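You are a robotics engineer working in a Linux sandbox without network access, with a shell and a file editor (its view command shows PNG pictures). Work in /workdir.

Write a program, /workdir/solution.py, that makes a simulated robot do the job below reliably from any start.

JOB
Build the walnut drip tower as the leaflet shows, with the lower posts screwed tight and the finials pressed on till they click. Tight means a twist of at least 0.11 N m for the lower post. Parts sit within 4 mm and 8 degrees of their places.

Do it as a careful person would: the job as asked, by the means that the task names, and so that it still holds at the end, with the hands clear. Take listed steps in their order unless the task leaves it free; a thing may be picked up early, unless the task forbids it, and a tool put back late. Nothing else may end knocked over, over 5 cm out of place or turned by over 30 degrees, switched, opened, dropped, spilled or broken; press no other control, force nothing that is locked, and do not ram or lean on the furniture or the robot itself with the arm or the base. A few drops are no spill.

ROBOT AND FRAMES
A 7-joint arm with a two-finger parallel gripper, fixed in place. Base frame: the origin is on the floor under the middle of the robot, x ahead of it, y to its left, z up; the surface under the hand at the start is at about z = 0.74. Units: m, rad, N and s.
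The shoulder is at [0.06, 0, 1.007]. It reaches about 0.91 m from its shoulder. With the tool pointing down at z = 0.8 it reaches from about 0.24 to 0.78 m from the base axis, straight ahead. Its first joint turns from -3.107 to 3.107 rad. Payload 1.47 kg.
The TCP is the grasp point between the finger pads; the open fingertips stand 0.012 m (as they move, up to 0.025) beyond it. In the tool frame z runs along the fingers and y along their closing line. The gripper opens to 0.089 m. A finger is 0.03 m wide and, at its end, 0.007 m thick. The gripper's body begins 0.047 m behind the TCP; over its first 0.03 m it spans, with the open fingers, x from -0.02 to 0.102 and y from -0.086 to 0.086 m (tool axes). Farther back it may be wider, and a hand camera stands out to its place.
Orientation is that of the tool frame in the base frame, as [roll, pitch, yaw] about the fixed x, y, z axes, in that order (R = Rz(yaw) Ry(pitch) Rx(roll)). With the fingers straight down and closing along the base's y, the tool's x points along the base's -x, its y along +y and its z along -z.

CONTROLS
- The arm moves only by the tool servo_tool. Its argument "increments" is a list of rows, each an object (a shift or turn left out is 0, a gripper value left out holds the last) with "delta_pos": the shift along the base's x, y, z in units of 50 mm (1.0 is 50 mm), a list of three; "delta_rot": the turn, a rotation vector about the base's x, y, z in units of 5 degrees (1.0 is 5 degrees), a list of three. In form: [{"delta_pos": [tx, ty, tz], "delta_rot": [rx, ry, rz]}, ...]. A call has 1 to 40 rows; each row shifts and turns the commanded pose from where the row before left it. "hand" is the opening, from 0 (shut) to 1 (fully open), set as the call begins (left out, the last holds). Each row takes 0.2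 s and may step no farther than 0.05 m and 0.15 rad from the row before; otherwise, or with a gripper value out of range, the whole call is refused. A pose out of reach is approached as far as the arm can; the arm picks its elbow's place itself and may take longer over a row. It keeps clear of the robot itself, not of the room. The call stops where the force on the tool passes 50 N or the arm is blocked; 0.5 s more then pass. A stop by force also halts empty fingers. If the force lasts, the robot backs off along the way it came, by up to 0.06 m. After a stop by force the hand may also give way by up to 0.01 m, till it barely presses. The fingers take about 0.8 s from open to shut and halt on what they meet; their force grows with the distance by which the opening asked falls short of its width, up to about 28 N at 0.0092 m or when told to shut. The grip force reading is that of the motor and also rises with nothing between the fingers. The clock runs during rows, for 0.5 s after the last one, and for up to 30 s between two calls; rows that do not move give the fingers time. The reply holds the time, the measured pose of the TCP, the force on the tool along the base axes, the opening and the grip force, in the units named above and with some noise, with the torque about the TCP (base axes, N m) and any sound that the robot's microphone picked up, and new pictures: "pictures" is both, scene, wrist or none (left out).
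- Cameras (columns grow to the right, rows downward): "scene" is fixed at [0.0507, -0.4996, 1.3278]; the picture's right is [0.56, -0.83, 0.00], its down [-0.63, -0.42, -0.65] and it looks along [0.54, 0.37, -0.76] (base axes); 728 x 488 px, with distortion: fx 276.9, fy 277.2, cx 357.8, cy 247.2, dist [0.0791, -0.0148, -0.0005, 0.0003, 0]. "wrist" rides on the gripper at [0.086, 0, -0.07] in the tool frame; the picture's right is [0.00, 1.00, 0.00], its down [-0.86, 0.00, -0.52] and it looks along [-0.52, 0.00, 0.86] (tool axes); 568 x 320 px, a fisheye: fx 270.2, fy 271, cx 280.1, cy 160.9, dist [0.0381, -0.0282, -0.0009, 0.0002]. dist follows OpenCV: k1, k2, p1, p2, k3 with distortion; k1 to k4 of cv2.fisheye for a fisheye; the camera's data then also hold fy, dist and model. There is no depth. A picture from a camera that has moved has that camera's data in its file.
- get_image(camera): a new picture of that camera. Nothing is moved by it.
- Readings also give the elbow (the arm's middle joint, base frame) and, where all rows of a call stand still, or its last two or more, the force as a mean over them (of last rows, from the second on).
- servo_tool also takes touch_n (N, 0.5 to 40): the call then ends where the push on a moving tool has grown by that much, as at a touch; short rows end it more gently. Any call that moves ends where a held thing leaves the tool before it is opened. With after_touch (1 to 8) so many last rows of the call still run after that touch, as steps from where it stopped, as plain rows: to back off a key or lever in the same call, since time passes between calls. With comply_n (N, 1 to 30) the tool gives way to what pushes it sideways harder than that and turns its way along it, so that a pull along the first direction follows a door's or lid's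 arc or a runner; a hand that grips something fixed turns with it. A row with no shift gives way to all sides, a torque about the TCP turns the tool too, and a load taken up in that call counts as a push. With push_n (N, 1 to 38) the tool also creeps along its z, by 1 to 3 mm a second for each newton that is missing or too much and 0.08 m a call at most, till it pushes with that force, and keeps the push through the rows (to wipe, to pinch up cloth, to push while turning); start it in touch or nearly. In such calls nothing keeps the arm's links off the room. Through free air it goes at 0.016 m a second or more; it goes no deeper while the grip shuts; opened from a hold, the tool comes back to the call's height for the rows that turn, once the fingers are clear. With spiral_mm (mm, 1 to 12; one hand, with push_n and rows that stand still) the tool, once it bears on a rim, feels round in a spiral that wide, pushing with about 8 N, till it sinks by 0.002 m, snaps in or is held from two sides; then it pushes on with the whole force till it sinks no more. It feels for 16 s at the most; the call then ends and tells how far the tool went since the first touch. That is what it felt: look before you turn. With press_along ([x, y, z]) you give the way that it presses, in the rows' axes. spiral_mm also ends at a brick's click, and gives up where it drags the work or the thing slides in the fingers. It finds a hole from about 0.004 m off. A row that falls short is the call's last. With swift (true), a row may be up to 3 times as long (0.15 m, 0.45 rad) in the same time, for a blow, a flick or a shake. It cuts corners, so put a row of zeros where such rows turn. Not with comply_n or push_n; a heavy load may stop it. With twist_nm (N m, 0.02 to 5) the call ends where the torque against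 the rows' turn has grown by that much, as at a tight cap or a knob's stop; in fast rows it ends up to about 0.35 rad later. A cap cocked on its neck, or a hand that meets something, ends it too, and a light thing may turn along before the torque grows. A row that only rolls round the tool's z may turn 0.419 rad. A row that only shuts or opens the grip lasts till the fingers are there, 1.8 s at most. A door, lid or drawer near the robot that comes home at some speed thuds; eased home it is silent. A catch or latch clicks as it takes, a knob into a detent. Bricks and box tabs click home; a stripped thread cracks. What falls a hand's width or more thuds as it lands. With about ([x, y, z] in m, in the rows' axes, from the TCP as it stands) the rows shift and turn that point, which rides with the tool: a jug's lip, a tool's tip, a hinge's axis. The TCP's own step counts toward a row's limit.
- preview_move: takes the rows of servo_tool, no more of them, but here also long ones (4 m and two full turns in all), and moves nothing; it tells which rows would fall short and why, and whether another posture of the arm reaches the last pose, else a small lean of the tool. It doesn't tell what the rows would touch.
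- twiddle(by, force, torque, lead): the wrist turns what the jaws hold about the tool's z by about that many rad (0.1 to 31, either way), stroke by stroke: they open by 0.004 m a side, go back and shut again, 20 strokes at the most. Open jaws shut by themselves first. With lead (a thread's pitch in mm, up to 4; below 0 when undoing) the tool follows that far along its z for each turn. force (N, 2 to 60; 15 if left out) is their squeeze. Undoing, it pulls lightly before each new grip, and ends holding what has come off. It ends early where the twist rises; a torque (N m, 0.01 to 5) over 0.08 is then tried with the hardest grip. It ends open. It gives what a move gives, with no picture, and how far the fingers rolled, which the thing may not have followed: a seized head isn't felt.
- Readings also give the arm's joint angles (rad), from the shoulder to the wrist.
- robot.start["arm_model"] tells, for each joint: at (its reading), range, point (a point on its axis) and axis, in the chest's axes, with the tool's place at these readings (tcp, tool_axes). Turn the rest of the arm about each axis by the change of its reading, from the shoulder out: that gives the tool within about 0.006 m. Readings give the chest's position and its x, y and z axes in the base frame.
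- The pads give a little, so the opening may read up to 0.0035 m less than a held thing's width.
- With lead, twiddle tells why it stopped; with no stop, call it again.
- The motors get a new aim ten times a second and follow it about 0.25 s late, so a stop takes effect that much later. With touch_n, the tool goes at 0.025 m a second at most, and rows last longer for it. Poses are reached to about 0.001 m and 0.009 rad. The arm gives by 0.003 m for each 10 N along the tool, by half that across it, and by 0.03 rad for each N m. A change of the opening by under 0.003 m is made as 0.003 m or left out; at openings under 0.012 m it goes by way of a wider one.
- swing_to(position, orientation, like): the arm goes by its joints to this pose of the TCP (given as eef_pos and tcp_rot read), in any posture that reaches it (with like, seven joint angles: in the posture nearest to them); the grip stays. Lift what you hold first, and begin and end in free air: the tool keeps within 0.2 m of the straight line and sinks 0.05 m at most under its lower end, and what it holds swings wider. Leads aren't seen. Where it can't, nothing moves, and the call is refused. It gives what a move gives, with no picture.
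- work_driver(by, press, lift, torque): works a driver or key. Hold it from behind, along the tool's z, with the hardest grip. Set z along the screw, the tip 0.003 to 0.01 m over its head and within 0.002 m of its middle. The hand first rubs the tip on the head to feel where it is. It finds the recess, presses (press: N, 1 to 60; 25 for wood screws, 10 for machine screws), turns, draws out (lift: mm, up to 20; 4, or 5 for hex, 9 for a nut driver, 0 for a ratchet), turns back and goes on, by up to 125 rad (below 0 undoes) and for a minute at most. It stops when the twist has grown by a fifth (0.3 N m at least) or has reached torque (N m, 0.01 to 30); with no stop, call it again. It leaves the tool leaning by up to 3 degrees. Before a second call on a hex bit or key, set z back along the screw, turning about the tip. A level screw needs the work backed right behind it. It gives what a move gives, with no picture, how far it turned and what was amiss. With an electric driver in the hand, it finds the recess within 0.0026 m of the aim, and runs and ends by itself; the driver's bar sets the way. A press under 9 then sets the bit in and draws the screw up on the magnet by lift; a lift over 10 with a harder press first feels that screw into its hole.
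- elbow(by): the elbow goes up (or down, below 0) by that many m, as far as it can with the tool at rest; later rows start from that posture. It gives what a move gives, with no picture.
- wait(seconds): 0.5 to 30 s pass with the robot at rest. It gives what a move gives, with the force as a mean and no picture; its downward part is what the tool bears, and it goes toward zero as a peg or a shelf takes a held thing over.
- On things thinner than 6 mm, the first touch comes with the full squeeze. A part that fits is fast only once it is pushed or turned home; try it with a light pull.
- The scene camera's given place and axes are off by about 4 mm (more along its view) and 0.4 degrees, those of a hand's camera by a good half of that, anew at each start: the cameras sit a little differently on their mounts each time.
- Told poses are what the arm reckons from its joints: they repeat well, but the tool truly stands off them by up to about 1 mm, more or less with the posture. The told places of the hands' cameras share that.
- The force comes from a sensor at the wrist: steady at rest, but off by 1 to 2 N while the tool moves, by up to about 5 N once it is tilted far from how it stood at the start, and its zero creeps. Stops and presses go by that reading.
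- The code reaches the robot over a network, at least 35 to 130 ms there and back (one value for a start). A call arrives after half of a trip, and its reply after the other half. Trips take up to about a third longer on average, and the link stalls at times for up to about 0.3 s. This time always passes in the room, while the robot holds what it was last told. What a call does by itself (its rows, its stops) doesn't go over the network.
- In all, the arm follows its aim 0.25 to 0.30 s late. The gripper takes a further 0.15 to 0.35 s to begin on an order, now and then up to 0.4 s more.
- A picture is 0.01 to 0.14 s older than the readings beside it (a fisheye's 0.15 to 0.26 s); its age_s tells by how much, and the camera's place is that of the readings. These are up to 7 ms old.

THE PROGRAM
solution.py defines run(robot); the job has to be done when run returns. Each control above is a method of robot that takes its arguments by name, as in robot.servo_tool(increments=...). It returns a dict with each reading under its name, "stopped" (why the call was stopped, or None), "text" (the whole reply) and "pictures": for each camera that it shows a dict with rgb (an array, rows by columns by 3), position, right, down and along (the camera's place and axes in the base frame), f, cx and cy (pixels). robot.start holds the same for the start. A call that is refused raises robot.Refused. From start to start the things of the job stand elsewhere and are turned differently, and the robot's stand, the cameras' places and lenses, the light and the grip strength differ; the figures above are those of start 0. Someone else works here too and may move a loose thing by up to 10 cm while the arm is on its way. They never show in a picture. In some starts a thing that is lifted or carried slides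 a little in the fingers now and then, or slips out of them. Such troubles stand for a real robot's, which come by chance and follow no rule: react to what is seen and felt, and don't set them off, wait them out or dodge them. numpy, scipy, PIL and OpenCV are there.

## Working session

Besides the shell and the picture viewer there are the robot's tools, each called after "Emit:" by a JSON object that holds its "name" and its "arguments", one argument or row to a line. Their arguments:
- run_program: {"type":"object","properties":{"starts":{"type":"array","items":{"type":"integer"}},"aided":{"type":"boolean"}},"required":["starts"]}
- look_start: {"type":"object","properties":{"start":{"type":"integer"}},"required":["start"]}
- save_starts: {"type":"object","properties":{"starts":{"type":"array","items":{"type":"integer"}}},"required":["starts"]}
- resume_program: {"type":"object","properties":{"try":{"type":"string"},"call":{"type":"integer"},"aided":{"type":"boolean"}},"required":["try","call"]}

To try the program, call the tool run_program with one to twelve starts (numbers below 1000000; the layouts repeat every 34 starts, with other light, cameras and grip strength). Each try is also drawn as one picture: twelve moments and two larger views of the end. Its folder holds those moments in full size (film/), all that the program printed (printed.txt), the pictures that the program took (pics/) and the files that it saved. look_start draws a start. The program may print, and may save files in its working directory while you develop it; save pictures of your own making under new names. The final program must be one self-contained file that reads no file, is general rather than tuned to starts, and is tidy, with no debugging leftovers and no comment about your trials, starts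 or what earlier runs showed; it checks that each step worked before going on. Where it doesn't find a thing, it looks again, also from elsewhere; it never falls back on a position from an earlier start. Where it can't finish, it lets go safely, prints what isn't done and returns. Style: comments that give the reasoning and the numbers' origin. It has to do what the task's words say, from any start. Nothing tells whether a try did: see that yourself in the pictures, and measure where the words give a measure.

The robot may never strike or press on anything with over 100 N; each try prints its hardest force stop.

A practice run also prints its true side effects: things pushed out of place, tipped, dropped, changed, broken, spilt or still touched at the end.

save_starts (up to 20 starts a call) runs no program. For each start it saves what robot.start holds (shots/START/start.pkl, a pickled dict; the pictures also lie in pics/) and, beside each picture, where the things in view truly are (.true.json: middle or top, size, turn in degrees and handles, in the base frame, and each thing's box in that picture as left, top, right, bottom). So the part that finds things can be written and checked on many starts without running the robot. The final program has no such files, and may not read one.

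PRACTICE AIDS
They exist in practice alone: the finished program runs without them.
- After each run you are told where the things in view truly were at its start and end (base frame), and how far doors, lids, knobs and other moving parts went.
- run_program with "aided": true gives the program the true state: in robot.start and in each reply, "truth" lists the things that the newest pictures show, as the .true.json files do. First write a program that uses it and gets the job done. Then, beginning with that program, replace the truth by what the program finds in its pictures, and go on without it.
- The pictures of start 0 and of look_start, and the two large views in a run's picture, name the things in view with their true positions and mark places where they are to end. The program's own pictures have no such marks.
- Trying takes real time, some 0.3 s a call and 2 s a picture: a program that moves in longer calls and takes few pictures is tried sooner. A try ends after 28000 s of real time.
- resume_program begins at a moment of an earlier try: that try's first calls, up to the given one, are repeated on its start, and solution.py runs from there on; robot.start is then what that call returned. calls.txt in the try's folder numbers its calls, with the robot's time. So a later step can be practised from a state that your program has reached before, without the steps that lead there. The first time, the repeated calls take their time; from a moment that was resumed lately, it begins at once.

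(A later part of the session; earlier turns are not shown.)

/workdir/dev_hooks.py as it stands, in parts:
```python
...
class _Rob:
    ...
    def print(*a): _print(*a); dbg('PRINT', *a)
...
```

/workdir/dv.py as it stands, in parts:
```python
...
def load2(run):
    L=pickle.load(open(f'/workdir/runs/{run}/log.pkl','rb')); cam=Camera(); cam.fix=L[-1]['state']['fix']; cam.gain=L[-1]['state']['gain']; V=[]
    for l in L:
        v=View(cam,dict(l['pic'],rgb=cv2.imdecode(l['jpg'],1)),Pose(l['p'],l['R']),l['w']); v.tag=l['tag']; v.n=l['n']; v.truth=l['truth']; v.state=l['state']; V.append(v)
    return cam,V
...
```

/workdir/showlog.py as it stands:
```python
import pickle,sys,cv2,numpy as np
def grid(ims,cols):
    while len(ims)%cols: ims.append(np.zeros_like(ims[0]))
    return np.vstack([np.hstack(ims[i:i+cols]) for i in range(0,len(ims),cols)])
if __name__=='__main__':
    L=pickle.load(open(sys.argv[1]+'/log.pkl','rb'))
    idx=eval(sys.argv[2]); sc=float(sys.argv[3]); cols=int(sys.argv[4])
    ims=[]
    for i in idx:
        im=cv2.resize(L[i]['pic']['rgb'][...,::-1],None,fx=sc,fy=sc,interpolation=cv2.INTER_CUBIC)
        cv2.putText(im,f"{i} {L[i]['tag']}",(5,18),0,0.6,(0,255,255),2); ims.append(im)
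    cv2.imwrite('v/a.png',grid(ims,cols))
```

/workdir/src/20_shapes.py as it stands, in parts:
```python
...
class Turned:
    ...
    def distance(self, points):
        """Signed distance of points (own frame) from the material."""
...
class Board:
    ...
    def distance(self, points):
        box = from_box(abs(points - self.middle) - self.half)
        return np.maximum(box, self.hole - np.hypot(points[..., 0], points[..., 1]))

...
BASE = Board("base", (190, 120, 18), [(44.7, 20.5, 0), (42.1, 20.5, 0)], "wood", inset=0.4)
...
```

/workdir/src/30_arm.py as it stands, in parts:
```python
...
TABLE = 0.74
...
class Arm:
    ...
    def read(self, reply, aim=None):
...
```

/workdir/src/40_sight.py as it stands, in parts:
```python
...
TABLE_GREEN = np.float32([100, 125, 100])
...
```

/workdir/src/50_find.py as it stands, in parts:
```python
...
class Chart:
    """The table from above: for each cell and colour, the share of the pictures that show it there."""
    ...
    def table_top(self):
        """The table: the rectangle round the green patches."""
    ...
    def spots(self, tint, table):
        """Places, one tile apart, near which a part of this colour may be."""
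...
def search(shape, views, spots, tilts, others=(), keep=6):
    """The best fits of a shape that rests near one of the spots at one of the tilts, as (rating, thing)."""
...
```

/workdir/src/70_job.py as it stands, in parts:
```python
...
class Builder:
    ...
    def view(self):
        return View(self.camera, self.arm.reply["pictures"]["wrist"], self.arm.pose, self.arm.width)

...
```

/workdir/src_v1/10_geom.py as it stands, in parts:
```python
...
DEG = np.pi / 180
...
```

```bash
cd /workdir; sed -n 1,300p src/70_job.py
```

```text
# ------------------------------------------------------------------ the job

# The leaflet's steps, in mm. side: which post the part sits on. seat: the height
# of its foot over the table. entry: how much higher it stands when it rests on
# the rim of its mate. hover: from how much higher it can come in sideways.
# mate: the part that centres it, as an index into the tower (0 is the base).
Step = namedtuple("Step", "shape side seat entry hover mate")
STEPS = [Step(LOWER_POST, -1, 18, 10, 25, 0), Step(LOWER_POST, 1, 18, 10, 25, 0),
         Step(CARAFE, 0, 18, 2.5, 25, 0), Step(COVER, 0, 110, 8, 24, 3),
         Step(SHELF, 0, 140, 35, 48, 0), Step(RING, 0, 142, 8, 26, 5),
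         Step(BREW_GLASS, 0, 134, 13, 36, 6), Step(FILTER, 0, 162, 66, 80, 7),
         Step(DISH, 0, 222, 6, 22, 7),
         Step(UPPER_POST, -1, 150, 25, 38, 1), Step(UPPER_POST, 1, 150, 25, 38, 2),
         Step(SHELF, 0, 278, 20, 33, 0),
         Step(FINIAL, -1, 288, 10, 24, 10), Step(FINIAL, 1, 288, 10, 24, 11),
         Step(RING, 0, 280, 8, 26, 12), Step(VALVE, 0, 256, 14, 52, 15),
         Step(WATER_GLASS, 0, 288, 15, 28, 16), Step(LID, 0, 378, 6, 20, 17)]

# The parts that are easiest to tell come first, and then rule out their places for the others.
LISTING = [[SHELF], [RING], [LID], [COVER], [DISH], [FILTER], [LOWER_POST], [UPPER_POST], [VALVE], [FINIAL],
           [CARAFE, WATER_GLASS, BREW_GLASS]]
HOLDER_OF = dict(zip((BREW_GLASS, VALVE, WATER_GLASS), HOLDERS))
# The tilts, in degrees, at which a part that has fallen over comes to rest.
RESTING_TILTS = {LOWER_POST: (90,), UPPER_POST: (90,), CARAFE: (90, 120, 180), COVER: (15, 180), SHELF: (),
                 RING: (15, 180), BREW_GLASS: (46, 62, 77, 90, 180), FILTER: (108,), DISH: (15, 180),
                 FINIAL: (90, 180), VALVE: (62, 77, 90, 180), WATER_GLASS: (46, 62, 77, 90, 180), LID: (15, 145)}
SMALL_LEANS = np.array([0, 8, -8, 16, -16, 24, -24, 32, 38, 44, 50]) * DEG
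ALL_LEANS = np.arange(-160, 161, 10) * DEG
UPRIGHT_POST = Thing(LOWER_POST, next(grasps(LOWER_POST, [0])).hand.inverse())     # as the hand holds it for screwing


def least_rating(shape):
    """Below this a fit is taken for chance; glass shows weakly at best."""
    return 0.15 if shape.colour == "glass" else 0.25


def overlap(a, b):
    """Whether two things would have to pass through each other."""
    return (np.linalg.norm(a.middle - b.middle) < min(a.shape.radius, b.shape.radius, 0.03)
            or min(a.distance(b.pose.apply(b.shape.core)).min(), b.distance(a.pose.apply(a.shape.core)).min()) < -3 * MM)


def camera_pose(eye, yaw, slant=0.0):
    """The hand's pose that has its camera at eye, looking down, or back toward the hand by slant."""
    pose = hand_pose([0, 0, 0], yaw, LENS_TILT - slant)
    return pose.shifted(eye - pose.apply(LENS.p))


class Builder:
    def __init__(self, robot):
        self.robot, self.arm, self.room, self.camera = robot, Arm(robot), Room(), Camera()
        self.held = None            # the part in the hand, with its pose in the tool frame as last seen
        self.grasp = None           # how it was taken, or how it has sat since it last slid
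        self.trays, self.holders = [], []

    # ---- moving and looking

    def balls(self, width=None):
        balls = [padded_balls(w) for w in (self.arm.width, width) if w is not None]
        return np.vstack(balls + ([skin_balls(self.held)] if self.held else []))

    def view(self):
        return View(self.camera, self.arm.reply["pictures"]["wrist"], self.arm.pose, self.arm.width)

    def move(self, poses, **options):
        """Follow poses, watching the part in the hand. True if nothing stopped the arm."""
        through = self.arm.follow(poses, **options)
        if self.held and not through:
            # Fingers that have lost their part need a moment to shut.
            self.arm.read(self.robot.wait(seconds=0.5))
        if self.held and self.arm.width < self.grasp.width - 4 * MM:
            lost, self.held = self.carried(), None
            raise Lost(f"the {lost.shape.name} has slipped out of the fingers", lost)
        return through

    def feel(self, goal, force=5, step=0.003):
        """Go straight and slowly toward a pose, until something is touched. True if nothing was."""
        return self.move(line(self.arm.aim, goal, step), touch_n=force)

    def go(self, goal, width=None):
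        """Go to a pose by a free way, and take a picture there."""
        legs = self.room.route(self.arm.aim, goal, self.balls(width))
        if not legs:
            raise Trouble("there is no free way for the arm")
        poses = [pose for leg in legs for pose in arc(*leg, 0.035 if self.held else 0.045)]
        if not self.move(poses, rest=3, width=width, look=True):
            raise Trouble("the arm was stopped on its way")
        view = self.view()
        self.arm.lift_elbow()
        return view

    def free(self, hand, width=None, gap=0.012):
        return postures([hand]).spare[0] > 0.006 and self.room.gap([hand], self.balls(width)) > gap

    def side_view(self, hand, width=None):
        """A picture from beside a pose of the hand, to go with one from that pose; none if there is no room."""
        options = [backed(hand, back).shifted(hand.R[:, 1] * side) for side in (0.07, -0.07) for back in (0.02, 0.06)]
        options = [pose for pose in options if self.free(pose, width, 0.018)]
        options.sort(key=lambda pose: np.linalg.norm(pose.p - self.arm.pose.p))
        return [self.go(pose, width) for pose in options[:1]]

    def others(self, *things):
        return [thing for thing in self.room.things if thing not in things]

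    def floor(self, spot):
        """The height of the table or the tray at a place."""
        return TABLE + TRAY.FLOOR * any(TRAY.beyond(tray.pose.local(spot)) < 0 for tray in self.trays)

    # ---- taking stock

    def survey(self, offset=0.0):
        """Pictures of the whole table from above, along a zigzag of places round the robot."""
        stations = []
        for k, angle in enumerate((np.arange(-65, 86, 15) + offset) * DEG):
            radius = (0.60, 0.33)[k % 2]
            options = [camera_pose(SHOULDER * [1, 1, 0] + heading(angle) * radius + UP * z, angle)
                       for z in (1.15, 1.22, 1.30)]
            stations += [pose for pose in options if self.free(pose, 0.0, 0.04)][:1]
        if outward(self.arm.pose.p) > 10 * DEG:
            stations.reverse()
        return [self.go(pose, 0.0) for pose in stations]

    def take_stock(self):
        # Until the table has been seen, the hand keeps above the tallest parts, the posts.
        overhead = Thing(Board("scene camera", (120, 120, 200), [], None),
                         Pose(self.robot.start["pictures"]["scene"]["position"]).raised(-0.05))
        self.room.fixtures = [overhead, Thing(Board("unseen", (1600, 2000, 190), [], None), Pose([1.0, 0, TABLE]))]
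        self.arm.shift(UP * max(0.0, 1.10 - self.arm.pose.p[2]), 0.045, width=0.0)
        self.arm.unwind(from_polar([outward(self.arm.pose.p), 0.36, 1.12, 0, 0.2, 0]))
        views = self.survey()
        pixels = np.vstack([view.rgb[view.clear > 0][::20] for view in views])
        green = (pixels[:, 1] > 1.08 * pixels[:, 0]) & (pixels[:, 1] > 1.05 * pixels[:, 2]) & (pixels[:, 1] > 60)
        self.camera.gain = TABLE_GREEN / np.median(pixels[green], 0)
        chart = Chart(views)
        self.table = chart.table_top()
        self.trays = chart.trays(self.table)
        found = self.candidates(BASE, views, chart, [0])
        if not found:
            raise Trouble("the base is nowhere to be seen")
        base = found[0]
        # Behind the table stands a higher bench with the leaflet, so the hand keeps this side of the far edge.
        far = self.table.pose.R[:, 0] * np.sign(self.table.pose.R[:, 0] @ self.table.pose.p)
        bench = Thing(Board("bench", (400, 3000, 550), [], None), self.table.pose.shifted(far * (self.table.shape.half[0] + 0.21)))
        self.room.fixtures = [overhead, bench] + self.trays + chart.clutter(self.table, self.trays + [base])
        self.room.tower = [base]
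        self.calibrate(views)
        for tray in self.trays:
            self.refit_tray(tray, views, 0.005, (6, 4, 3, 2, 1.5))
        for shapes in LISTING:
            self.list_parts(shapes, views, chart)
        for shape in HOLDERS:
            self.holders += self.candidates(shape, views, chart, [0], 0.35)[:1]
        rests = {LOWER_POST: COLLAR, UPPER_POST: COLLAR, SHELF: RIBS}
        self.room.fixtures += self.holders + [
            Thing(rests[thing.shape], Pose([*thing.middle[:2], self.floor(thing.middle)], turn(UP * thing.pose.yaw)))
            for thing in self.room.loose if thing.shape in rests]

    def refit_tray(self, tray, views, spread, reaches):
        tray.pose = fit([tray], views, [spread, spread, 0, 0, 0, 4 * spread], self.others(tray), reaches)[0][0].pose

    def calibrate(self, views):
        """Find how the camera sits on its mount, from pictures of the base all round."""
        base = self.room.tower[0]
        views = best_views(views, base.middle, 4)
        for yaw, z in ((-2.0, 1.0), (-1.4, 0.935), (0.2, 0.935), (2.0, 0.935)):
            hand = hand_pose([*base.pose.p[:2], z], outward(base.pose.p) + yaw)
            views += [self.go(pose, 0.0) for pose in [hand] if self.free(pose)]
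        base = Thing(BASE, Pose([*base.pose.p[:2], TABLE], turn(UP * base.pose.yaw)))
        self.room.tower, _ = fit([base], views, [0.005, 0.005, 0.0003, 0, 0, 0.05], mount=[0.003] * 3 + [0.005] * 3,
                                 reaches=(8, 6, 4, 3, 2, 1.5, 1.2, 1.2))

    def candidates(self, shape, views, chart, tilts, least=None, near=None):
        """Things of a shape that the pictures show and that are not known yet, the surest first."""
        spots = chart.spots(shape.colour, self.table)
        if near is not None:
            spots = spots[np.linalg.norm(spots[:, :2] - near[:2], axis=1) < 0.15]
        for spot in spots:
            # The shelves lie 7 mm above their tray.
            spot[2] = self.floor(spot) + 0.005 * (shape is SHELF)
        known = self.room.loose + self.room.tower
        spots = [spot for spot in spots if all(np.linalg.norm(spot[:2] - thing.middle[:2]) > 0.012 for thing in known)
                 or np.sin(tilts[0]) < 0.01]
        found = []
        for rating, thing in search(shape, views, spots, tilts, known + self.trays, keep=24 if tilts[0] else 8):
            if (rating > (least or least_rating(shape)) and self.table.distance(thing.middle) < -5 * MM
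                    and not any(overlap(thing, old) for old in known + found)):
                thing.rating = rating
                found.append(thing)
        return found

    def missing(self, shape):
        return sum(step.shape is shape for step in STEPS) - sum(thing.shape is shape for thing in self.room.things)

    def list_parts(self, shapes, views, chart, near=None):
        """Add the parts of some shapes that are still unaccounted for: standing, or failing that tipped over."""
        for doubtful in (False, True):
            found = []
            for shape in shapes:
                if self.missing(shape) > 0:
                    # Parts mostly stand, so such a fit counts for more; a first round takes only those that are sure.
                    least = least_rating(shape) * (1 if doubtful else 1.4)
                    found += [(thing.rating * 1.25, thing) for thing in self.candidates(shape, views, chart, [0], least, near)]
                    if doubtful and RESTING_TILTS[shape]:
                        tilts = np.array(RESTING_TILTS[shape]) * DEG
                        found += [(thing.rating, thing) for thing in self.candidates(shape, views, chart, tilts, least, near)]
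            for _, thing in sorted(found, key=lambda pair: -pair[0]):
                if self.missing(thing.shape) > 0 and not any(overlap(thing, old) for old in self.room.loose):
                    self.room.loose.append(thing)

    def hunt(self, shape, near):
        """Look for a part that isn't where it was: round that place first, then all over the table."""
        stations = [[camera_pose(near * [1, 1, 0] + heading(outward(near) + side) * 0.09 + UP * z, outward(near), slant)
                     for z in (1.04, 1.12, 1.2, 1.28) for slant in (0, -0.3)] for side in (-1.9, np.pi, 1.9)]
        views = [self.go(pose, 0.0) for options in stations for pose in [p for p in options if self.free(p, 0.0, 0.03)][:1]]
        if views:
            self.list_parts([shape], views, Chart(views), near)
        if self.missing(shape) > 0:
            views = self.survey(offset=7)
            self.list_parts([shape], views, Chart(views))

    # ---- taking a part

    def remeasure(self, thing, views):
        """A known thing as new pictures show it, or None if it is no longer there."""
        others = self.others(thing)
        near = OFFSETS[np.linalg.norm(OFFSETS, axis=1) < 0.007] / 2
        guess = Thing(thing.shape, thing.pose.shifted(near[match(thing, views, near).argmax()]))
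        lean = 0.02 if np.sin(thing.pose.tilt) < 0.1 else 0.1
        (guess,), _ = fit([guess], views, [0.003, 0.003, 0.002, lean, lean, lean], others, (6, 4))
        guess, guess.rating = settle(guess, views, others, 0.002, lean)
        return guess if guess.rating > least_rating(thing.shape) else None

    def grounded(self, thing, views):
        """A thing that stands on the table or a tray is known better by that than by the pictures."""
        floor = self.floor(thing.middle)
        if thing.pose.tilt > 3 * DEG or abs(thing.pose.p[2] - floor) > 4 * MM:
            return thing
        upright = Thing(thing.shape, Pose([*thing.middle[:2], floor], turn(UP * thing.pose.yaw)))
        return fit([upright], views, [0.002, 0.002, 0.0003, 0.004, 0.004, 0.02], self.others(thing))[0][0]

    def lift_for(self, thing):
        """How far a thing has to rise to be clear of its holder and of low neighbours."""
        return 0.055 if thing.shape is VALVE else 0.035

    def grip(self, plan):
        """Look at a loose thing from close by, and close the fingers on it."""
        thing, grasp, shape = plan.thing, plan.grasp, plan.thing.shape
        approach = backed(plan.pick @ grasp.hand, grasp.back)
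        views = self.side_view(approach, grasp.opening) + [self.go(approach, grasp.opening)]
        seen = self.remeasure(thing, views)
        self.room.loose.remove(thing)
        if not seen or not self.remeasure(seen, views[-1:]):
            raise Lost(f"the {shape.name} isn't where it was", thing)
        seen = self.grounded(seen, views)
        for tray in self.trays:
            if abs(TRAY.beyond(tray.pose.local(seen.middle))) < shape.radius + 0.025:
                self.refit_tray(tray, views, 0.001, (3, 2, 1.5))
        hand = respun(shape, seen.pose, plan.pick) @ grasp.hand
        if self.room.gap([hand], grasp.balls) < -0.5 * MM:
            self.room.loose.append(seen)
            raise Trouble(f"the {shape.name} needs another grasp")
        self.arm.straight(backed(hand, grasp.back - 0.005), rest=1)
        if self.feel(backed(hand, 0.006), 6, 0.005):
            self.feel(hand, 6)
        if np.linalg.norm(self.arm.pose.p - hand.p) < 3 * MM:
            self.arm.grip(0.0)
        self.grasp = grasp
        if abs(self.arm.width - grasp.width) > 3 * MM:
            self.let_go()
            raise Lost(f"the fingers have missed the {shape.name}", seen)
        # The pads centre and straighten the part along their closing line.
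        self.held = Thing(shape, grasp.hand.inverse().shifted((hand.p - self.arm.pose.p) @ hand.R * [1, 0, 1]))
        self.grasp = grasp._replace(hand=self.held.pose.inverse())

    def take(self, plan):
        self.grip(plan)
        self.check_hold(self.rise(self.lift_for(plan.thing)))

    def rise(self, height):
        """Go straight up, and take a picture there."""
        if not self.move(line(self.arm.aim, self.arm.aim.raised(height), 0.012), rest=3, look=True):
            raise Trouble("the arm was stopped as it rose")
        return self.view()

    def carried(self):
        return Thing(self.held.shape, self.arm.pose @ self.held.pose)

    def check_hold(self, view):
        """Measure how the part sits in the fingers. True if it has slid."""
        pose, slid, self.support = measure_hold(view, Thing(self.held.shape, self.grasp.hand.inverse()))
        self.held = Thing(self.held.shape, pose)
        if slid:
            self.grasp = self.grasp._replace(hand=pose.inverse())
        return slid

    def let_go(self):
        """Open the fingers and draw the hand back, with a picture from there."""
        self.held = None
```

```bash
cd /workdir; sed -n 300,600p src/70_job.py; cat dev_hooks.py mk.py t_plan.py t_stock.py
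```

```text
        self.held = None
        self.arm.grip(self.grasp.opening)
        self.arm.straight(backed(self.arm.aim, self.grasp.back), 0.015, rest=3, look=True)
        return self.view()

    # ---- setting a part down

    def carry(self, places, hover, grasp):
        """Carry the held part to just over the place that suits the hand best; returns the picture from there."""
        for _ in range(3):
            best = best_hold(self.room, places, self.grasp, hover, []) or best_hold(self.room, places, grasp, hover, [])
            if not best:
                break
            view = self.go(best[1].raised(hover) @ self.held.pose.inverse())
            # After a small slide, lining up will do.
            self.check_hold(view)
            if angle_between(self.carried().pose.axis, best[1].axis) < 4 * DEG:
                return best[1], view
        raise Trouble(f"the {self.held.shape.name} sits too askew in the fingers")

    def insert(self, seat, entry, slack, push, tries):
        """Lower the held part onto its seat; where it lands on the rim, try again a little to each side.

        It is seated once it stands less than slack too high. Returns whether it is.
        """
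        over = respun(self.held.shape, seat, self.carried().pose).raised(entry + 2.5 * MM) @ self.held.pose.inverse()
        # The readings of these short steps steady the aim.
        if not all(self.feel(over.raised(height), step=0.005) for height in (0.006, 0.004, 0.002, 0)):
            return False
        around = [heading(a + r) * r * MM for r in (0.9, 1.8, 2.7) for a in np.arange(0, 6.2, 1.05 / r ** 0.5)]
        for aside in around[:tries]:
            self.feel(self.arm.aim.raised(-entry - 4.5 * MM), push)
            if self.carried().pose.p[2] < seat.p[2] + slack:
                return True
            self.move(line(self.arm.aim, self.arm.aim.raised(max(over.p[2] - self.arm.aim.p[2], 0)), 0.004), rest=1)
            if not self.feel(over.shifted(aside)):
                break
        return False

    def set_in(self, locate, entry, slack, push, hover, view):
        """Insert the held part where locate finds its seat in a picture; if it won't go, look again and try longer."""
        for tries in (1, 7, 24):
            seat = locate(view)
            if self.insert(seat, entry, slack, push, tries):
                return
            view = self.rise(max(seat.p[2] + hover - self.carried().pose.p[2], 0.012))
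            self.check_hold(view)
        raise Trouble(f"the {self.held.shape.name} doesn't go into its place")

    def free_spots(self, ignore=None):
        """A few places well within reach that have the most room round them; a tray's rim stops what rolls."""
        grid = product(*(np.arange(0.06 - half, half - 0.06, 0.015) for half in self.table.shape.half[:2]), [0])
        spots = np.array([[*point[:2], self.floor(point)] for point in self.table.pose.apply(list(grid))])
        room = np.min([other.distance(spots + UP * 0.012) for other in self.others(ignore, *self.trays)], 0)
        rims = np.min([abs(TRAY.beyond(tray.pose.local(spots))) for tray in self.trays] + [room], 0)
        merit = (np.minimum(room, 0.1) - 2 * np.maximum(0.06 - rims, 0) + 0.02 * (spots[:, 2] > TABLE)
                 - 0.2 * abs(np.linalg.norm((spots - SHOULDER)[:, :2], axis=1) - 0.5))
        chosen = []
        for spot in spots[np.argsort(-merit)]:
            if len(chosen) < 3 and all(np.linalg.norm(spot - old) > 0.08 for old in chosen):
                chosen.append(spot)
        return chosen

    def rests(self, shape, ignore=None):
        """Sets of poses in which a part may be left on a free spot: standing if it can stand, else lying."""
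        spots = self.free_spots(ignore)
        for tilt in np.array({VALVE: (61, 80, 95, 105), BREW_GLASS: (90,)}.get(shape, (0, 90))) * DEG:
            yaws = np.arange(0, 6.2, 30 * DEG) if tilt or not shape.round else [0]
            yield [pose for spot in spots for yaw in yaws for pose in spins(shape, resting(shape, tilt, yaw, spot).pose)]

    def set_down(self, places):
        """Leave the held part at one of some free places, and see how it has settled."""
        shape = self.held.shape
        place, _ = self.carry(places, 0.025, self.grasp)
        self.feel(self.arm.aim.raised(-0.035), 4)
        self.let_go()
        self.room.loose.append(Thing(shape, place))
        if place.tilt > 8 * DEG:
            self.rise(0.04)
            raise Lost(f"the {shape.name} was laid down to be taken anew", self.room.loose.pop())

    def put_aside(self, thing):
        for places in self.rests(thing.shape, thing):
            plan = plan_move(self.room, thing, self.lift_for(thing), places, 0.025, ALL_LEANS)
            if plan:
                self.take(plan)
                self.set_down(places)
                return
        raise Trouble(f"the {thing.shape.name} can't be reached")

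    def put_in_holder(self, thing):
        """Stand a glass or the valve in its holder, if that can be done with one grasp."""
        shape = thing.shape
        holder = next((holder for holder in self.holders if holder.shape is HOLDER_OF.get(shape)), None)
        if not holder:
            return False
        holder = Thing(holder.shape, Pose([*holder.middle[:2], self.floor(holder.middle)]))
        places, hover = spins(shape, holder.pose), holder.shape.height + 0.014
        plan = plan_move(self.room, thing, self.lift_for(thing), places, hover, ALL_LEANS)
        if not plan:
            return False

        def locate(view):
            return fit([holder], [view], [0.002, 0.002, 0, 0, 0, 0], [self.carried()], (6, 4, 3, 2))[0][0].pose

        self.take(plan)
        self.set_in(locate, 0.013, 0.005, 5, hover, self.carry(places, hover, plan.grasp)[1])
        self.room.loose.append(self.carried())
        self.let_go()
        return True

    def free_hand(self):
        """Get rid of the held part without harm: on a free spot, or at worst gently right where the hand is."""
        shape = self.held.shape
        for places in self.rests(shape):
            if self.held and best_hold(self.room, places, self.grasp, 0.025, []):
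                self.set_down(places)
        if self.held:
            self.feel(self.arm.aim.raised(TABLE - self.arm.aim.p[2]), 4, 0.005)
            left = self.carried()
            self.let_go()
            raise Lost(f"the {shape.name} was left where it was", left)

    # ---- building

    def seat(self, step):
        """Where a step's part belongs, going by how its mate really stands."""
        base, mate = self.room.tower[0], self.room.tower[step.mate]
        pose = base.pose @ Pose([step.side * POST_X, 0, step.seat * MM])
        if step.mate:
            pose.p[:2] = mate.pose.apply(UP * mate.shape.height)[:2]
        elif step.shape is SHELF:
            left, right = [t.pose.apply(UP * t.shape.height) for t in self.room.tower
                           if t.shape in (LOWER_POST, UPPER_POST)][-2:]
            pose = Pose([*(left + right)[:2] / 2, pose.p[2]], turn(UP * bearing(right - left)))
        return pose

    def refit_tower(self, views):
        """Bring the tower in line with pictures. Near parts count most, as they show largest."""
        others = self.room.loose + ([self.carried()] if self.held else [])
        solid = [thing for thing in self.room.tower if thing.shape.colour != "glass"]
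        moved, support = fit(solid, views, [0.002, 0.002, 0, 0, 0, 0.02], others, (6, 4, 3, 2, 1.5))
        motion = moved[0].pose @ solid[0].pose.inverse()
        self.room.tower = [Thing(thing.shape, motion @ thing.pose) for thing in self.room.tower]
        return support

    def screw_down(self):
        """Turn a lower post until its twist rises to 0.15 N m, a third more than is asked."""
        post = self.carried()
        if self.held.pose.tilt < np.pi - 2 * DEG or np.linalg.norm(self.held.middle - UPRIGHT_POST.middle) > 4 * MM:
            # The wrist turns about the tool's axis, so a leaning or slipped hold has to be changed first.
            self.let_go()
            self.room.loose.append(post)
            plan = plan_move(self.room, post, 0.01, spins(LOWER_POST, post.pose), 0.01, [0])
            if not plan:
                raise Trouble("the lower post is out of reach for the upright hand")
            self.grip(plan)
        for _ in range(4):
            self.arm.read(self.robot.twiddle(by=30, force=20, torque=0.15, lead=1.0))
            if "torque asked" in self.arm.reply["text"]:
                return
        self.room.loose.append(post)
        self.let_go()
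        raise Trouble("the lower post doesn't tighten")

    def press_home(self, finial):
        """Press a finial on with the shut fingertips, as the pads would slide on it, until it clicks."""
        for lean in SMALL_LEANS:
            press = hand_pose(UP * FINIAL.height, 0, lean)
            press = Grasp(backed(press, tip_depth(0)), 0, 0, 0.02, padded_balls(0), 0)
            best = best_hold(self.room, spins(FINIAL, finial.pose), press, 0.02, [finial])
            if best:
                break
        else:
            raise Trouble("the finial is out of reach for pressing")
        over = best[1].raised(0.02) @ press.hand
        self.go(over, 0.0)
        # A push fit takes 35 N at most, and the arm gives by 3 mm for each 10 N.
        for force in (25, 38, 40):
            if "snap" not in self.arm.heard:
                self.feel(over.raised(-0.035), force, 0.002)
                self.arm.straight(over, 0.01)
        if "snap" not in self.arm.heard:
            raise Trouble("the finial doesn't click")

    def inspect(self, step, view):
        """See that the part just set stands in its place, and add it to the tower."""
        shape = step.shape
        self.room.tower.append(Thing(shape, self.seat(step)))
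        views = [view] + self.side_view(self.arm.pose)
        self.refit_tower(views)
        expected = self.room.tower.pop()
        seen = self.remeasure(expected, views)
        # The seat leaves the part a millimetre of play, and the carafe's ring a little more.
        play = (2 if shape is CARAFE else 0.7) * MM
        placed, _ = fit([expected], views, [play, play, 0.0003, 0.008, 0.008, 0.01], self.others(), (5, 4, 3, 2, 1.5))
        self.room.tower += placed

    def mount(self, step):
        """Fetch a step's part and set it in its place, or at least bring it where that can be done."""
        shape, hover = step.shape, step.hover * MM
        if not any(thing.shape is shape for thing in self.room.loose):
            self.hunt(shape, self.room.tower[0].middle)
        parts = [thing for thing in self.room.loose if thing.shape is shape]
        if not parts:
            raise Trouble(f"no {shape.name} is to be seen")
        if parts[0].pose.tilt > 8 * DEG and self.put_in_holder(parts[0]):
            return
        places = spins(shape, self.seat(step))
        plans = [plan_move(self.room, thing, self.lift_for(thing), places, hover,
                           ALL_LEANS[abs(ALL_LEANS) < 1.3] if thing.pose.tilt > 8 * DEG else SMALL_LEANS) for thing in parts]
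        if not any(plans):
            self.put_aside(parts[0])
            return
        plan = min(filter(None, plans), key=lambda plan: plan.cost)

        def locate(view):
            self.refit_tower([view])
            return self.seat(step)

        self.take(plan)
        self.arm.heard = ""
        # A lower post or a finial stands 3 mm high until it is screwed or pressed home.
        slack, push = (6.5, 8) if shape in (LOWER_POST, FINIAL) else (np.clip(0.6 * step.entry, 3, 5), 5)
        self.set_in(locate, step.entry * MM, slack * MM, push, hover, self.carry(places, hover, plan.grasp)[1])
        if shape is LOWER_POST:
            self.screw_down()
        self.inspect(step, self.let_go())
        if shape is FINIAL:
            self.press_home(self.room.tower[-1])

    def clear_base(self):
        """Take away whatever leans on the base or stands in the tower's way."""
        for thing in list(self.room.loose):
            skin = self.room.tower[0].pose.local(thing.pose.apply(thing.shape.skin))
            if (abs(skin[:, :2]) < BASE.half[:2]).all(1).any():
                if not self.put_in_holder(thing):
                    self.put_aside(thing)
                return True
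        return False

    def build(self):
        self.take_stock()
        setbacks, lost = 0, None
        while len(self.room.tower) <= len(STEPS):
            done = len(self.room.tower)
            try:
                if self.held:
                    self.free_hand()
                elif lost:
                    thing, lost = lost, None
                    self.hunt(thing.shape, thing.middle)
                elif not self.clear_base():
                    self.mount(STEPS[done - 1])
            except Trouble as trouble:
                print(f"Step {done}: {trouble}.")
                lost = getattr(trouble, "thing", lost)
            setbacks = 0 if len(self.room.tower) > done else setbacks + 1
            if setbacks > 14:
                raise Trouble(f"the {STEPS[done - 1].shape.name} could not be set in place")
        self.go(from_polar([outward(self.arm.pose.p), 0.3, 1.22, 0, 0, 0]))


class Lost(Trouble):
    """A part is not where it was thought to be."""

    def __init__(self, message, thing):
        super().__init__(message)
        self.thing = thing


def run(robot):
    builder = Builder(robot)
    try:
        builder.build()
    except Trouble as trouble:
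        print("Not finished:", trouble)


# ======== development hooks (not part of the final program)
import pickle, time, sys, os, json, traceback
np.set_printoptions(precision=1, suppress=True, linewidth=200)
_SH = {s.name: s for s in sum(LISTING, [BASE, TRAY, COLLAR, RIBS])}
def _pack(t):
    if t is None: return None
    sh = t.shape
    key = sh.name if sh.name in _SH else (('holder', HOLDERS.index(sh)) if sh in HOLDERS else (type(sh).__name__, sh.name, tuple(sh.half * 2000)))
    return key, t.pose.p.copy(), t.pose.R.copy(), getattr(t, 'rating', None)
def _unpack(k):
    if k is None: return None
    key, p, R, rating = k
    sh = _SH[key] if isinstance(key, str) else HOLDERS[key[1]] if key[0] == 'holder' else {'Tray': Tray, 'Board': Board}[key[0]](key[1], key[2], [], None)
    if type(sh) is Tray and sh is not TRAY:
        R = R @ turn(UP * np.pi / 2 * (sh.half[0] > sh.half[1])); sh = TRAY
    t = Thing(sh, Pose(p, R)); t.rating = rating
    return t
def _state(b):
    return dict(fix=b.camera.fix.copy(), gain=b.camera.gain, fixtures=[_pack(t) for t in b.room.fixtures], loose=[_pack(t) for t in b.room.loose],
                tower=[_pack(t) for t in b.room.tower], held=_pack(b.held), table=_pack(getattr(b, 'table', None)))
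def _restore(b, s):
    b.camera.fix, b.camera.gain = s['fix'], s['gain']
    b.room.fixtures, b.room.loose, b.room.tower = ([_unpack(k) for k in s[n]] for n in ('fixtures', 'loose', 'tower'))
    b.held = _unpack(s['held'])
    b.trays = [t for t in b.room.fixtures if isinstance(t.shape, Tray)]
    b.holders = [t for t in b.room.fixtures if t.shape in HOLDERS]
    b.table = _unpack(s.get('table'))
LOG, TR = [], []
def dbg(*a):
    TR.append(f"[{_R.n} {_R.t:.0f}] " + ' '.join(str(x) for x in a))
class _Rob:
    def __init__(s, r): s.r, s.n, s.t, s.start, s.Refused = r, 0, 0, r.start, r.Refused
    def __getattr__(s, k):
        def f(**kw):
            out = getattr(s.r, k)(**kw); s.n += 1; s.t = out.get('time', s.t)
            txt = out['text']
            extra = [l.split(';')[0].replace('the force on the tool changed by as much as was asked', 'touch') for l in txt.split('\n') if not l.startswith(('time', 'eef', 'tcp', 'joint', 'elbow:', 'chest', 'ft_t', 'grip', 'pict', 'truth', 'wrist_f', 'mean f', 'strokes', 'wrist', 'scene'))]
            if k == 'elbow': dbg('    elbow')
            elif extra: dbg('   ', k, round(out['eef_pos'][2] * 1000, 1), np.array(out['wrist_force']), ' / '.join(extra)[:200])
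            return out
        return f
def _wrap(name, before=None, after=None):
    old = getattr(Builder, name)
    def new(self, *a, **k):
        ctx = before(self, *a, **k) if before else None
        out = old(self, *a, **k)
        if after: after(self, out, ctx, *a, **k)
        return out
    setattr(Builder, name, new)
def _view(b, v, c):
    f = sys._getframe(2); names = []
    while f and len(names) < 4:
        if f.f_code.co_name not in ('new', 'go', '<listcomp>', 'rise', 'carry', 'build', 'run', '_run'): names.append(f.f_code.co_name)
        f = f.f_back
    LOG.append(dict(n=_R.n, tag='<'.join(names), pic={k: x for k, x in v.picture.items() if k != 'rgb'}, jpg=cv2.imencode('.png', v.picture['rgb'])[1],
                    p=v.hand.p, R=v.hand.R, w=v.width, truth=b.arm.reply.get('truth'), state=_state(b)))
_wrap('view', after=_view)
def _mount(b, step):
    dbg('==== step', len(b.room.tower), step.shape.name, 'cpu', round(time.process_time()), 'q3', b.arm.reply['joint angles'][2])
    pickle.dump(_state(b), open(f'state_{_R.n}.pkl', 'wb')); _flush()
    return len(b.room.tower)
def _truth(b, t):
    """error of a believed thing against the truth (mm), if aided"""
    key = {'lower post': 'lower post', 'upper post': 'upper post', 'carafe': 'drip carafe', 'lid': 'tower lid'}.get(t.shape.name, t.shape.name)
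    c = [u for u in b.arm.reply.get('truth') or [] if key in u['name']]
    if not c: return ''
    u = min(c, key=lambda u: np.linalg.norm(u['centre'] - t.middle)); e = (t.middle - u['centre']) * 1000
    return f"err {e} truetilt {u['tilt']}" if np.linalg.norm(e) < 40 else ''
def _mounted(b, o, c, step, *a):
    t = b.room.tower[-1]; rel = b.room.tower[0].pose.local(t.middle) * 1000 - [step.side * 72, 0, step.seat + t.shape.height * 500]
    dbg('placed', step.shape.name, rel, 'tilt', round(t.pose.tilt / DEG, 1), _truth(b, t))
_wrap('mount', _mount)
_wrap('inspect', after=_mounted)
_wrap('hunt', lambda b, s, near: dbg('hunt', s.name, near * 1000), lambda b, o, c, s, near: dbg('  found', [f"{t.middle * 1000} tilt {t.pose.tilt / DEG:.0f} r {getattr(t, 'rating', None) or 0:.2f}" for t in b.room.loose if t.shape is s]))
_wrap('grip', lambda b, plan: dbg('plan', plan.thing.shape.name, 'pick', np.array(hand_angles(plan.pick @ plan.grasp.hand)) / DEG, 'cost', round(plan.grasp.cost, 2), round(plan.cost, 2), 'at', plan.thing.middle * 1000, 'tilt', round(plan.thing.pose.tilt / DEG)))
_wrap('remeasure', after=lambda b, o, c, t, v: dbg('  remeasure', t.shape.name, len(v), o and f'{(o.middle - t.middle) * 1000} tilt {o.pose.tilt / DEG:.1f} r {o.rating:.2f} z {o.pose.p[2] * 1000:.1f}'))
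_wrap('grounded', after=lambda b, o, c, t, v: dbg('  grounded', (o.middle - t.middle) * 1000, _truth(b, o)))
_wrap('check_hold', lambda b, *a: b.grasp.hand.inverse(), lambda b, o, c, *a: dbg('  SLID' if o else '  hold', (b.held.pose.p - c.p) * 1000, turn_between(c.R, b.held.pose.R) / DEG, 'support', round(b.support, 2), 'w', b.arm.width, _truth(b, b.carried())))
_wrap('refit_tower', lambda b, v: b.room.tower[0], lambda b, o, c, v: dbg('  refit', (b.room.tower[0].pose.p - c.pose.p) * 1000, round(wrap(b.room.tower[0].pose.yaw - c.pose.yaw) / DEG, 2), 'support', o and round(o, 2), _truth(b, b.room.tower[0])))
_wrap('insert', after=lambda b, o, c, seat, *a: dbg('  inserted' if o else '  NOT IN', (b.carried().pose.p - seat.p) * 1000, b.arm.force, np.array(hand_angles(b.arm.pose)) / DEG))
def _stock(b, o, c):
    dbg('fix', b.camera.fix * 1000, 'trays', len(b.trays), 'holders', len(b.holders), 'clutter', [(t.shape.half[:2] * 2000).round().tolist() for t in b.room.fixtures if t.shape.name == 'bin'])
    dbg(' | '.join(f"{t.shape.name[:9]} {t.rating:.2f}" + (f" tilt {t.pose.tilt / DEG:.0f}" if t.pose.tilt > .06 else '') for t in b.room.loose))
_wrap('take_stock', after=_stock)
_g = Arm.grip
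def _grip(a, w, **k):
    _g(a, w, **k); dbg('    grip', round(w * 1000, 1), '->', round(a.width * 1000, 1), a.reply['grip_force'], a.force)
Arm.grip = _grip
def _flush(): open('trace.txt', 'w').write('\n'.join(TR) + '\n')
_run = run
def run(robot):
    global _R, print
    _R = _Rob(robot); _print = print
    def print(*a): _print(*a); dbg('PRINT', *a)
    if RESUME:
        _R.n = RESUME[1]
        Builder.take_stock = lambda b: _restore(b, RESUME[2])
    if STOP < 0:
        def stop(b):
            pickle.dump(_state(b), open('state_0.pkl', 'wb'))
            import resource; dbg('mem', resource.getrusage(0).ru_maxrss / 1000, 'cpu', time.process_time())
            raise KeyboardInterrupt
        Builder.clear_base = stop
    elif STOP:
        old = Builder.mount
        def mount(b, step):
            if len(b.room.tower) > STOP: raise KeyboardInterrupt
            return old(b, step)
        Builder.mount = mount
    try: _run(_R)
    except KeyboardInterrupt: pass
    except Exception: dbg(traceback.format_exc()); _print(traceback.format_exc()[-400:])
    _flush(); pickle.dump(LOG, open('log.pkl', 'wb'))
"""python3 mk.py [final] [stop=N] [resume=RUN:CALL]"""
import sys,glob,pickle,base64
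a=dict((x.split('=')+[1])[:2] for x in sys.argv[1:])
s=''.join(open(f).read() for f in sorted(glob.glob('/workdir/src/*.py')))
if 'final' not in a:
    s+=open('/workdir/dev_hooks.py').read()+f"STOP={int(a.get('stop',0))}\nRESUME=None\n"
    if 'resume' in a:
        run,call=a['resume'].split(':')
        s+=f"import base64\nRESUME=({run!r},{call},pickle.loads(base64.b64decode({base64.b64encode(open(f'/workdir/runs/{run}/state_{call}.pkl','rb').read())!r})))\n"
compile(s,'solution.py','exec'); open('/workdir/solution.py','w').write(s)
exec(open('/workdir/dv.py').read())
class FB(Builder):
    def __init__(s): s.room,s.camera,s.held,s.trays,s.holders=Room(),Camera(),None,[],[]
def restore(run,call):
    b=FB(); _restore(b,pickle.load(open(f'/workdir/runs/{run}/state_{call}.pkl','rb'))); return b
"""replay take_stock on logged pictures; saves stock/START.pkl"""
exec(open('/workdir/dv.py').read())
import os; os.makedirs('/workdir/stock',exist_ok=True)
class FB(Builder):
    def __init__(s,cam): s.room,s.camera,s.held,s.trays,s.holders=Room(),cam,None,[],[]
class Dummy:
    def __getattr__(s,k): return lambda *a,**k: None
for run in sys.argv[1:]:
    cam,V=load2(run); T=[]; start=int(run.split('start')[1])
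    for v in V[:16]:
        for t in v.truth or []:
            if not any(u['name']==t['name'] and np.linalg.norm(np.subtract(u['centre'],t['centre']))<.01 for u in T): T.append(t)
    S=[v for v in V if 'survey<take_stock' in v.tag]; C=[v for v in V if 'calibrate' in v.tag]; t0=time.time()
    b=FB(cam); b.arm=Dummy(); b.arm.pose=S[0].hand; b.robot=Dummy(); b.robot.start={'pictures':{'scene':json.load(open(f'/workdir/runs/{run}/pics/000_scene.json'))}}
    b.survey=lambda: S; cam.fix=np.zeros(6); cam.gain=np.ones(3,'f')
    b.free=lambda *a: bool(C); b.go=lambda *a: C.pop(0)
    b.take_stock()
    pickle.dump(_state(b),open(f'/workdir/stock/{start}.pkl','wb'))
    def lab(th):
        d=[np.linalg.norm(th.middle-t['centre']) for t in T if NAMES.get(t['name'],FINIAL if 'finial' in t['name'] else 0) is th.shape]
        return '' if not d or min(d)<.006 or (th.shape in (LOWER_POST,FINIAL) and len(d)<2) else f'!{min(d)*1000:.0f}'
    print(run,round(time.time()-t0),'s',(b.table.shape.half[:2]*2000).round(),[round(float(t.rating),2) for t in b.holders],len(b.trays),len(b.room.loose))
    print('   ',' '.join(f"{t.shape.name[:7]} {t.rating:.2f}{lab(t)}"+(f" T{t.pose.tilt/DEG:.0f}" if t.pose.tilt>.06 else '') for t in b.room.loose))
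```

```bash
cd /workdir; cat dv.py | head -30; cat ov.py; cat > /tmp/t6.py <<'E'
exec(open('/workdir/dv.py').read())
cam,V=load2('015_start6')
S=[v for v in V if 'survey<take_stock' in v.tag]
print(len(S),[v.tag for v in V[:20]])
cam.fix=np.zeros(6); cam.gain=np.ones(3,'f')
pixels = np.vstack([view.rgb[view.clear > 0][::20] for view in S])
green = (pixels[:, 1] > 1.08 * pixels[:, 0]) & (pixels[:, 1] > 1.05 * pixels[:, 2]) & (pixels[:, 1] > 60)
cam.gain = TABLE_GREEN / np.median(pixels[green], 0); print(cam.gain)
ch=Chart(S); t=ch.table_top(); print(t.pose.p,t.pose.yaw/DEG,t.shape.half*2)
cv2.imwrite('/workdir/v/c6.png',np.hstack([ch.share[k][::-1,::-1]*255 for k in ('table','wood')]).astype('u1'))
sp=ch.spots('wood',t); sp[:,2]=TABLE
for r,th in search(BASE,S,sp,[0],[],8): print(round(r,2),th.middle*1000,t.distance(th.middle))
E
python3 /tmp/t6.py
```

```text
import pickle,glob,time,sys,json
for f in sorted(glob.glob('/workdir/src/[1-7]*.py')): exec(compile(open(f).read(),f,'exec'))
np.set_printoptions(precision=4,suppress=True,linewidth=200)
from showlog import grid
NAMES={'walnut tower base':BASE,'upper post':UPPER_POST,'lower post':LOWER_POST,'tower shelf':SHELF,'white seat ring':RING,'drip carafe':CARAFE,'carafe cover':COVER,'brew glass':BREW_GLASS,'stone filter':FILTER,'shower dish':DISH,'drip valve':VALVE,'water glass':WATER_GLASS,'tower lid':LID}
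def load(run,cam=None):
    L=pickle.load(open(f'/workdir/runs/{run}/log.pkl','rb')); cam=cam or Camera()
    V=[View(cam,l['pic'],Pose(l['p'],l['R']),l['w']) for l in L]
    for v,l in zip(V,L): v.tag=l['tag']
    T=[]
    for l in L:
        for t in l.get('truth') or []:
            if not any(u['name']==t['name'] and np.linalg.norm(np.subtract(u['centre'],t['centre']))<.01 for u in T): T.append(t)
    return cam,V,T
def tthing(t):
    sh=NAMES.get(t['name'],FINIAL if 'finial' in t['name'] else None)
    if sh is None: return None
    return Thing(sh,Pose(np.array(t['centre'])-UP*t['size'][2]/2,turn(UP*t['yaw']*DEG)))
def big(v,s=2): return cv2.resize(v.picture['rgb'][...,::-1],None,fx=s,fy=s,interpolation=cv2.INTER_CUBIC)
def dots(im,uv,s=2,c=(0,0,255),r=1):
    for u in uv:
        if abs(u).max()<3000: cv2.circle(im,tuple(np.round((u+.5)*s-.5).astype(int).tolist()),r,c,-1)
RUNS=['008_start%d'%s for s in (0,3,6,11,13,14,18,19)]
exec(open('/workdir/dev_hooks.py').read().split("LOG, TR =")[0])
np.set_printoptions(precision=2,suppress=True,linewidth=200)
def load2(run):
    L=pickle.load(open(f'/workdir/runs/{run}/log.pkl','rb')); cam=Camera(); cam.fix=L[-1]['state']['fix']; cam.gain=L[-1]['state']['gain']; V=[]
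    for l in L:
        v=View(cam,dict(l['pic'],rgb=cv2.imdecode(l['jpg'],1)),Pose(l['p'],l['R']),l['w']); v.tag=l['tag']; v.n=l['n']; v.truth=l['truth']; v.state=l['state']; V.append(v)
    return cam,V
exec(open('/workdir/dv.py').read())
def crop(v,p,r=60,s=5,things=(),others=()):
    uv=v.project(np.array([p]))[0]
    im=big(v,s)
    if things:
        im2=im.copy()
        pts,_=outline(list(things),v,others); dots(im2,v.project(pts),s,(0,0,255),1)
    x,y=int(uv[0]*s),int(uv[1]*s); R=r*s
    def c(im):
        im=np.pad(im,((R,R),(R,R),(0,0))); 
        return im[max(y,0):max(y,0)+2*R,max(x,0):max(x,0)+2*R]
    return c(im2) if things else c(im)
def hs(ims):
    H=max(i.shape[0] for i in ims)
    return np.hstack([np.pad(i,((0,H-i.shape[0]),(0,4),(0,0))) for i in ims])
def vs(ims):
    H=max(i.shape[1] for i in ims)
    return np.vstack([np.pad(i,((0,4),(0,H-i.shape[1]),(0,0))) for i in ims])
def plane(v,o,u,w,ur,vr,res,tick=0.005,gain=1):
    U=np.arange(ur[0],ur[1],res);W=np.arange(vr[1],vr[0],-res)
    P=np.asarray(o)+U[None,:,None]*np.asarray(u)+W[:,None,None]*np.asarray(w)
    m=v.project(P).astype(np.float32)
    im=cv2.remap(v.picture['rgb'][...,::-1].copy(),m[...,0],m[...,1],cv2.INTER_CUBIC)
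    im=np.clip(im*float(gain),0,255).astype(np.uint8)
    o2=im.copy()
    for t in np.arange(np.ceil(ur[0]/tick),ur[1]/tick):
        x=int(round((t*tick-ur[0])/res)); cv2.line(o2,(x,0),(x,im.shape[0]),(0,0,255) if t==0 else (255,255,0),1)
        if t%2==0:
            for q in (im,o2): cv2.putText(q,str(int(round(t*tick*1000))),(x+1,10),0,.35,(0,0,255))
    for t in np.arange(np.ceil(vr[0]/tick),vr[1]/tick):
        y=int(round((vr[1]-t*tick)/res)); cv2.line(o2,(0,y),(im.shape[1],y),(0,0,255) if t==0 else (255,255,0),1)
        if t%2==0:
            for q in (im,o2): cv2.putText(q,str(int(round(t*tick*1000))),(0,y-1),0,.35,(0,0,255))
    return cv2.addWeighted(im,.8,o2,.2,0)
def side(v,o,w,h0,h1,res,axis=(0,0,1),**k):
    a=np.array(axis,float); u=unit(np.cross(np.array(o)-v.lens().p,a))
    return plane(v,o,u,a,(-w,w),(h0,h1),res,**k)
def top(v,o,w,res,h=None,**k): return plane(v,o,[1,0,0],[0,1,0],(-w,w),(-(h or w),h or w),res,**k)
10 ['survey<take_stock<<module><_run_code', 'survey<take_stock<<module><_run_code', 'survey<take_stock<<module><_run_code', 'survey<take_stock<<module><_run_code', 'survey<take_stock<<module><_run_code', 'survey<take_stock<<module><_run_code', 'survey<take_stock<<module><_run_code', 'survey<take_stock<<module><_run_code', 'survey<take_stock<<module><_run_code', 'survey<take_stock<<module><_run_code', 'calibrate<take_stock<<module><_run_code', 'calibrate<take_stock<<module><_run_code', 'calibrate<take_stock<<module><_run_code', 'calibrate<take_stock<<module><_run_code', 'side_view<grip<take<mount', 'grip<take<mount<<module>', 'take<mount<<module><_run_code', 'mount<<module><_run_code<_run_module_as_main', 'let_go<mount<<module><_run_code', 'side_view<inspect<mount<<module>']
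[1.03 1.1  0.98]
[0.52 0.3  0.74] 45.00000000000001 [0.51 1.3  0.2 ]
0.77 [530.71 318.46 741.08] -0.0010784626712421197
0.2 [526.68 333.85 748.65] -0.008650249904514018
0.08 [719.82  92.41 745.95] -0.005945995087483724
0.05 [674.1  107.6  745.96] -0.005962221262600043
0.02 [125.64 867.46 748.72] 0.03593485218524761
0.02 [136.7  838.23 748.07] 0.0074456794954885774
0.02 [213.22 808.72 748.62] -0.008619703672088974
0.02 [183.95 745.91 749.05] -0.009051498704292116
```

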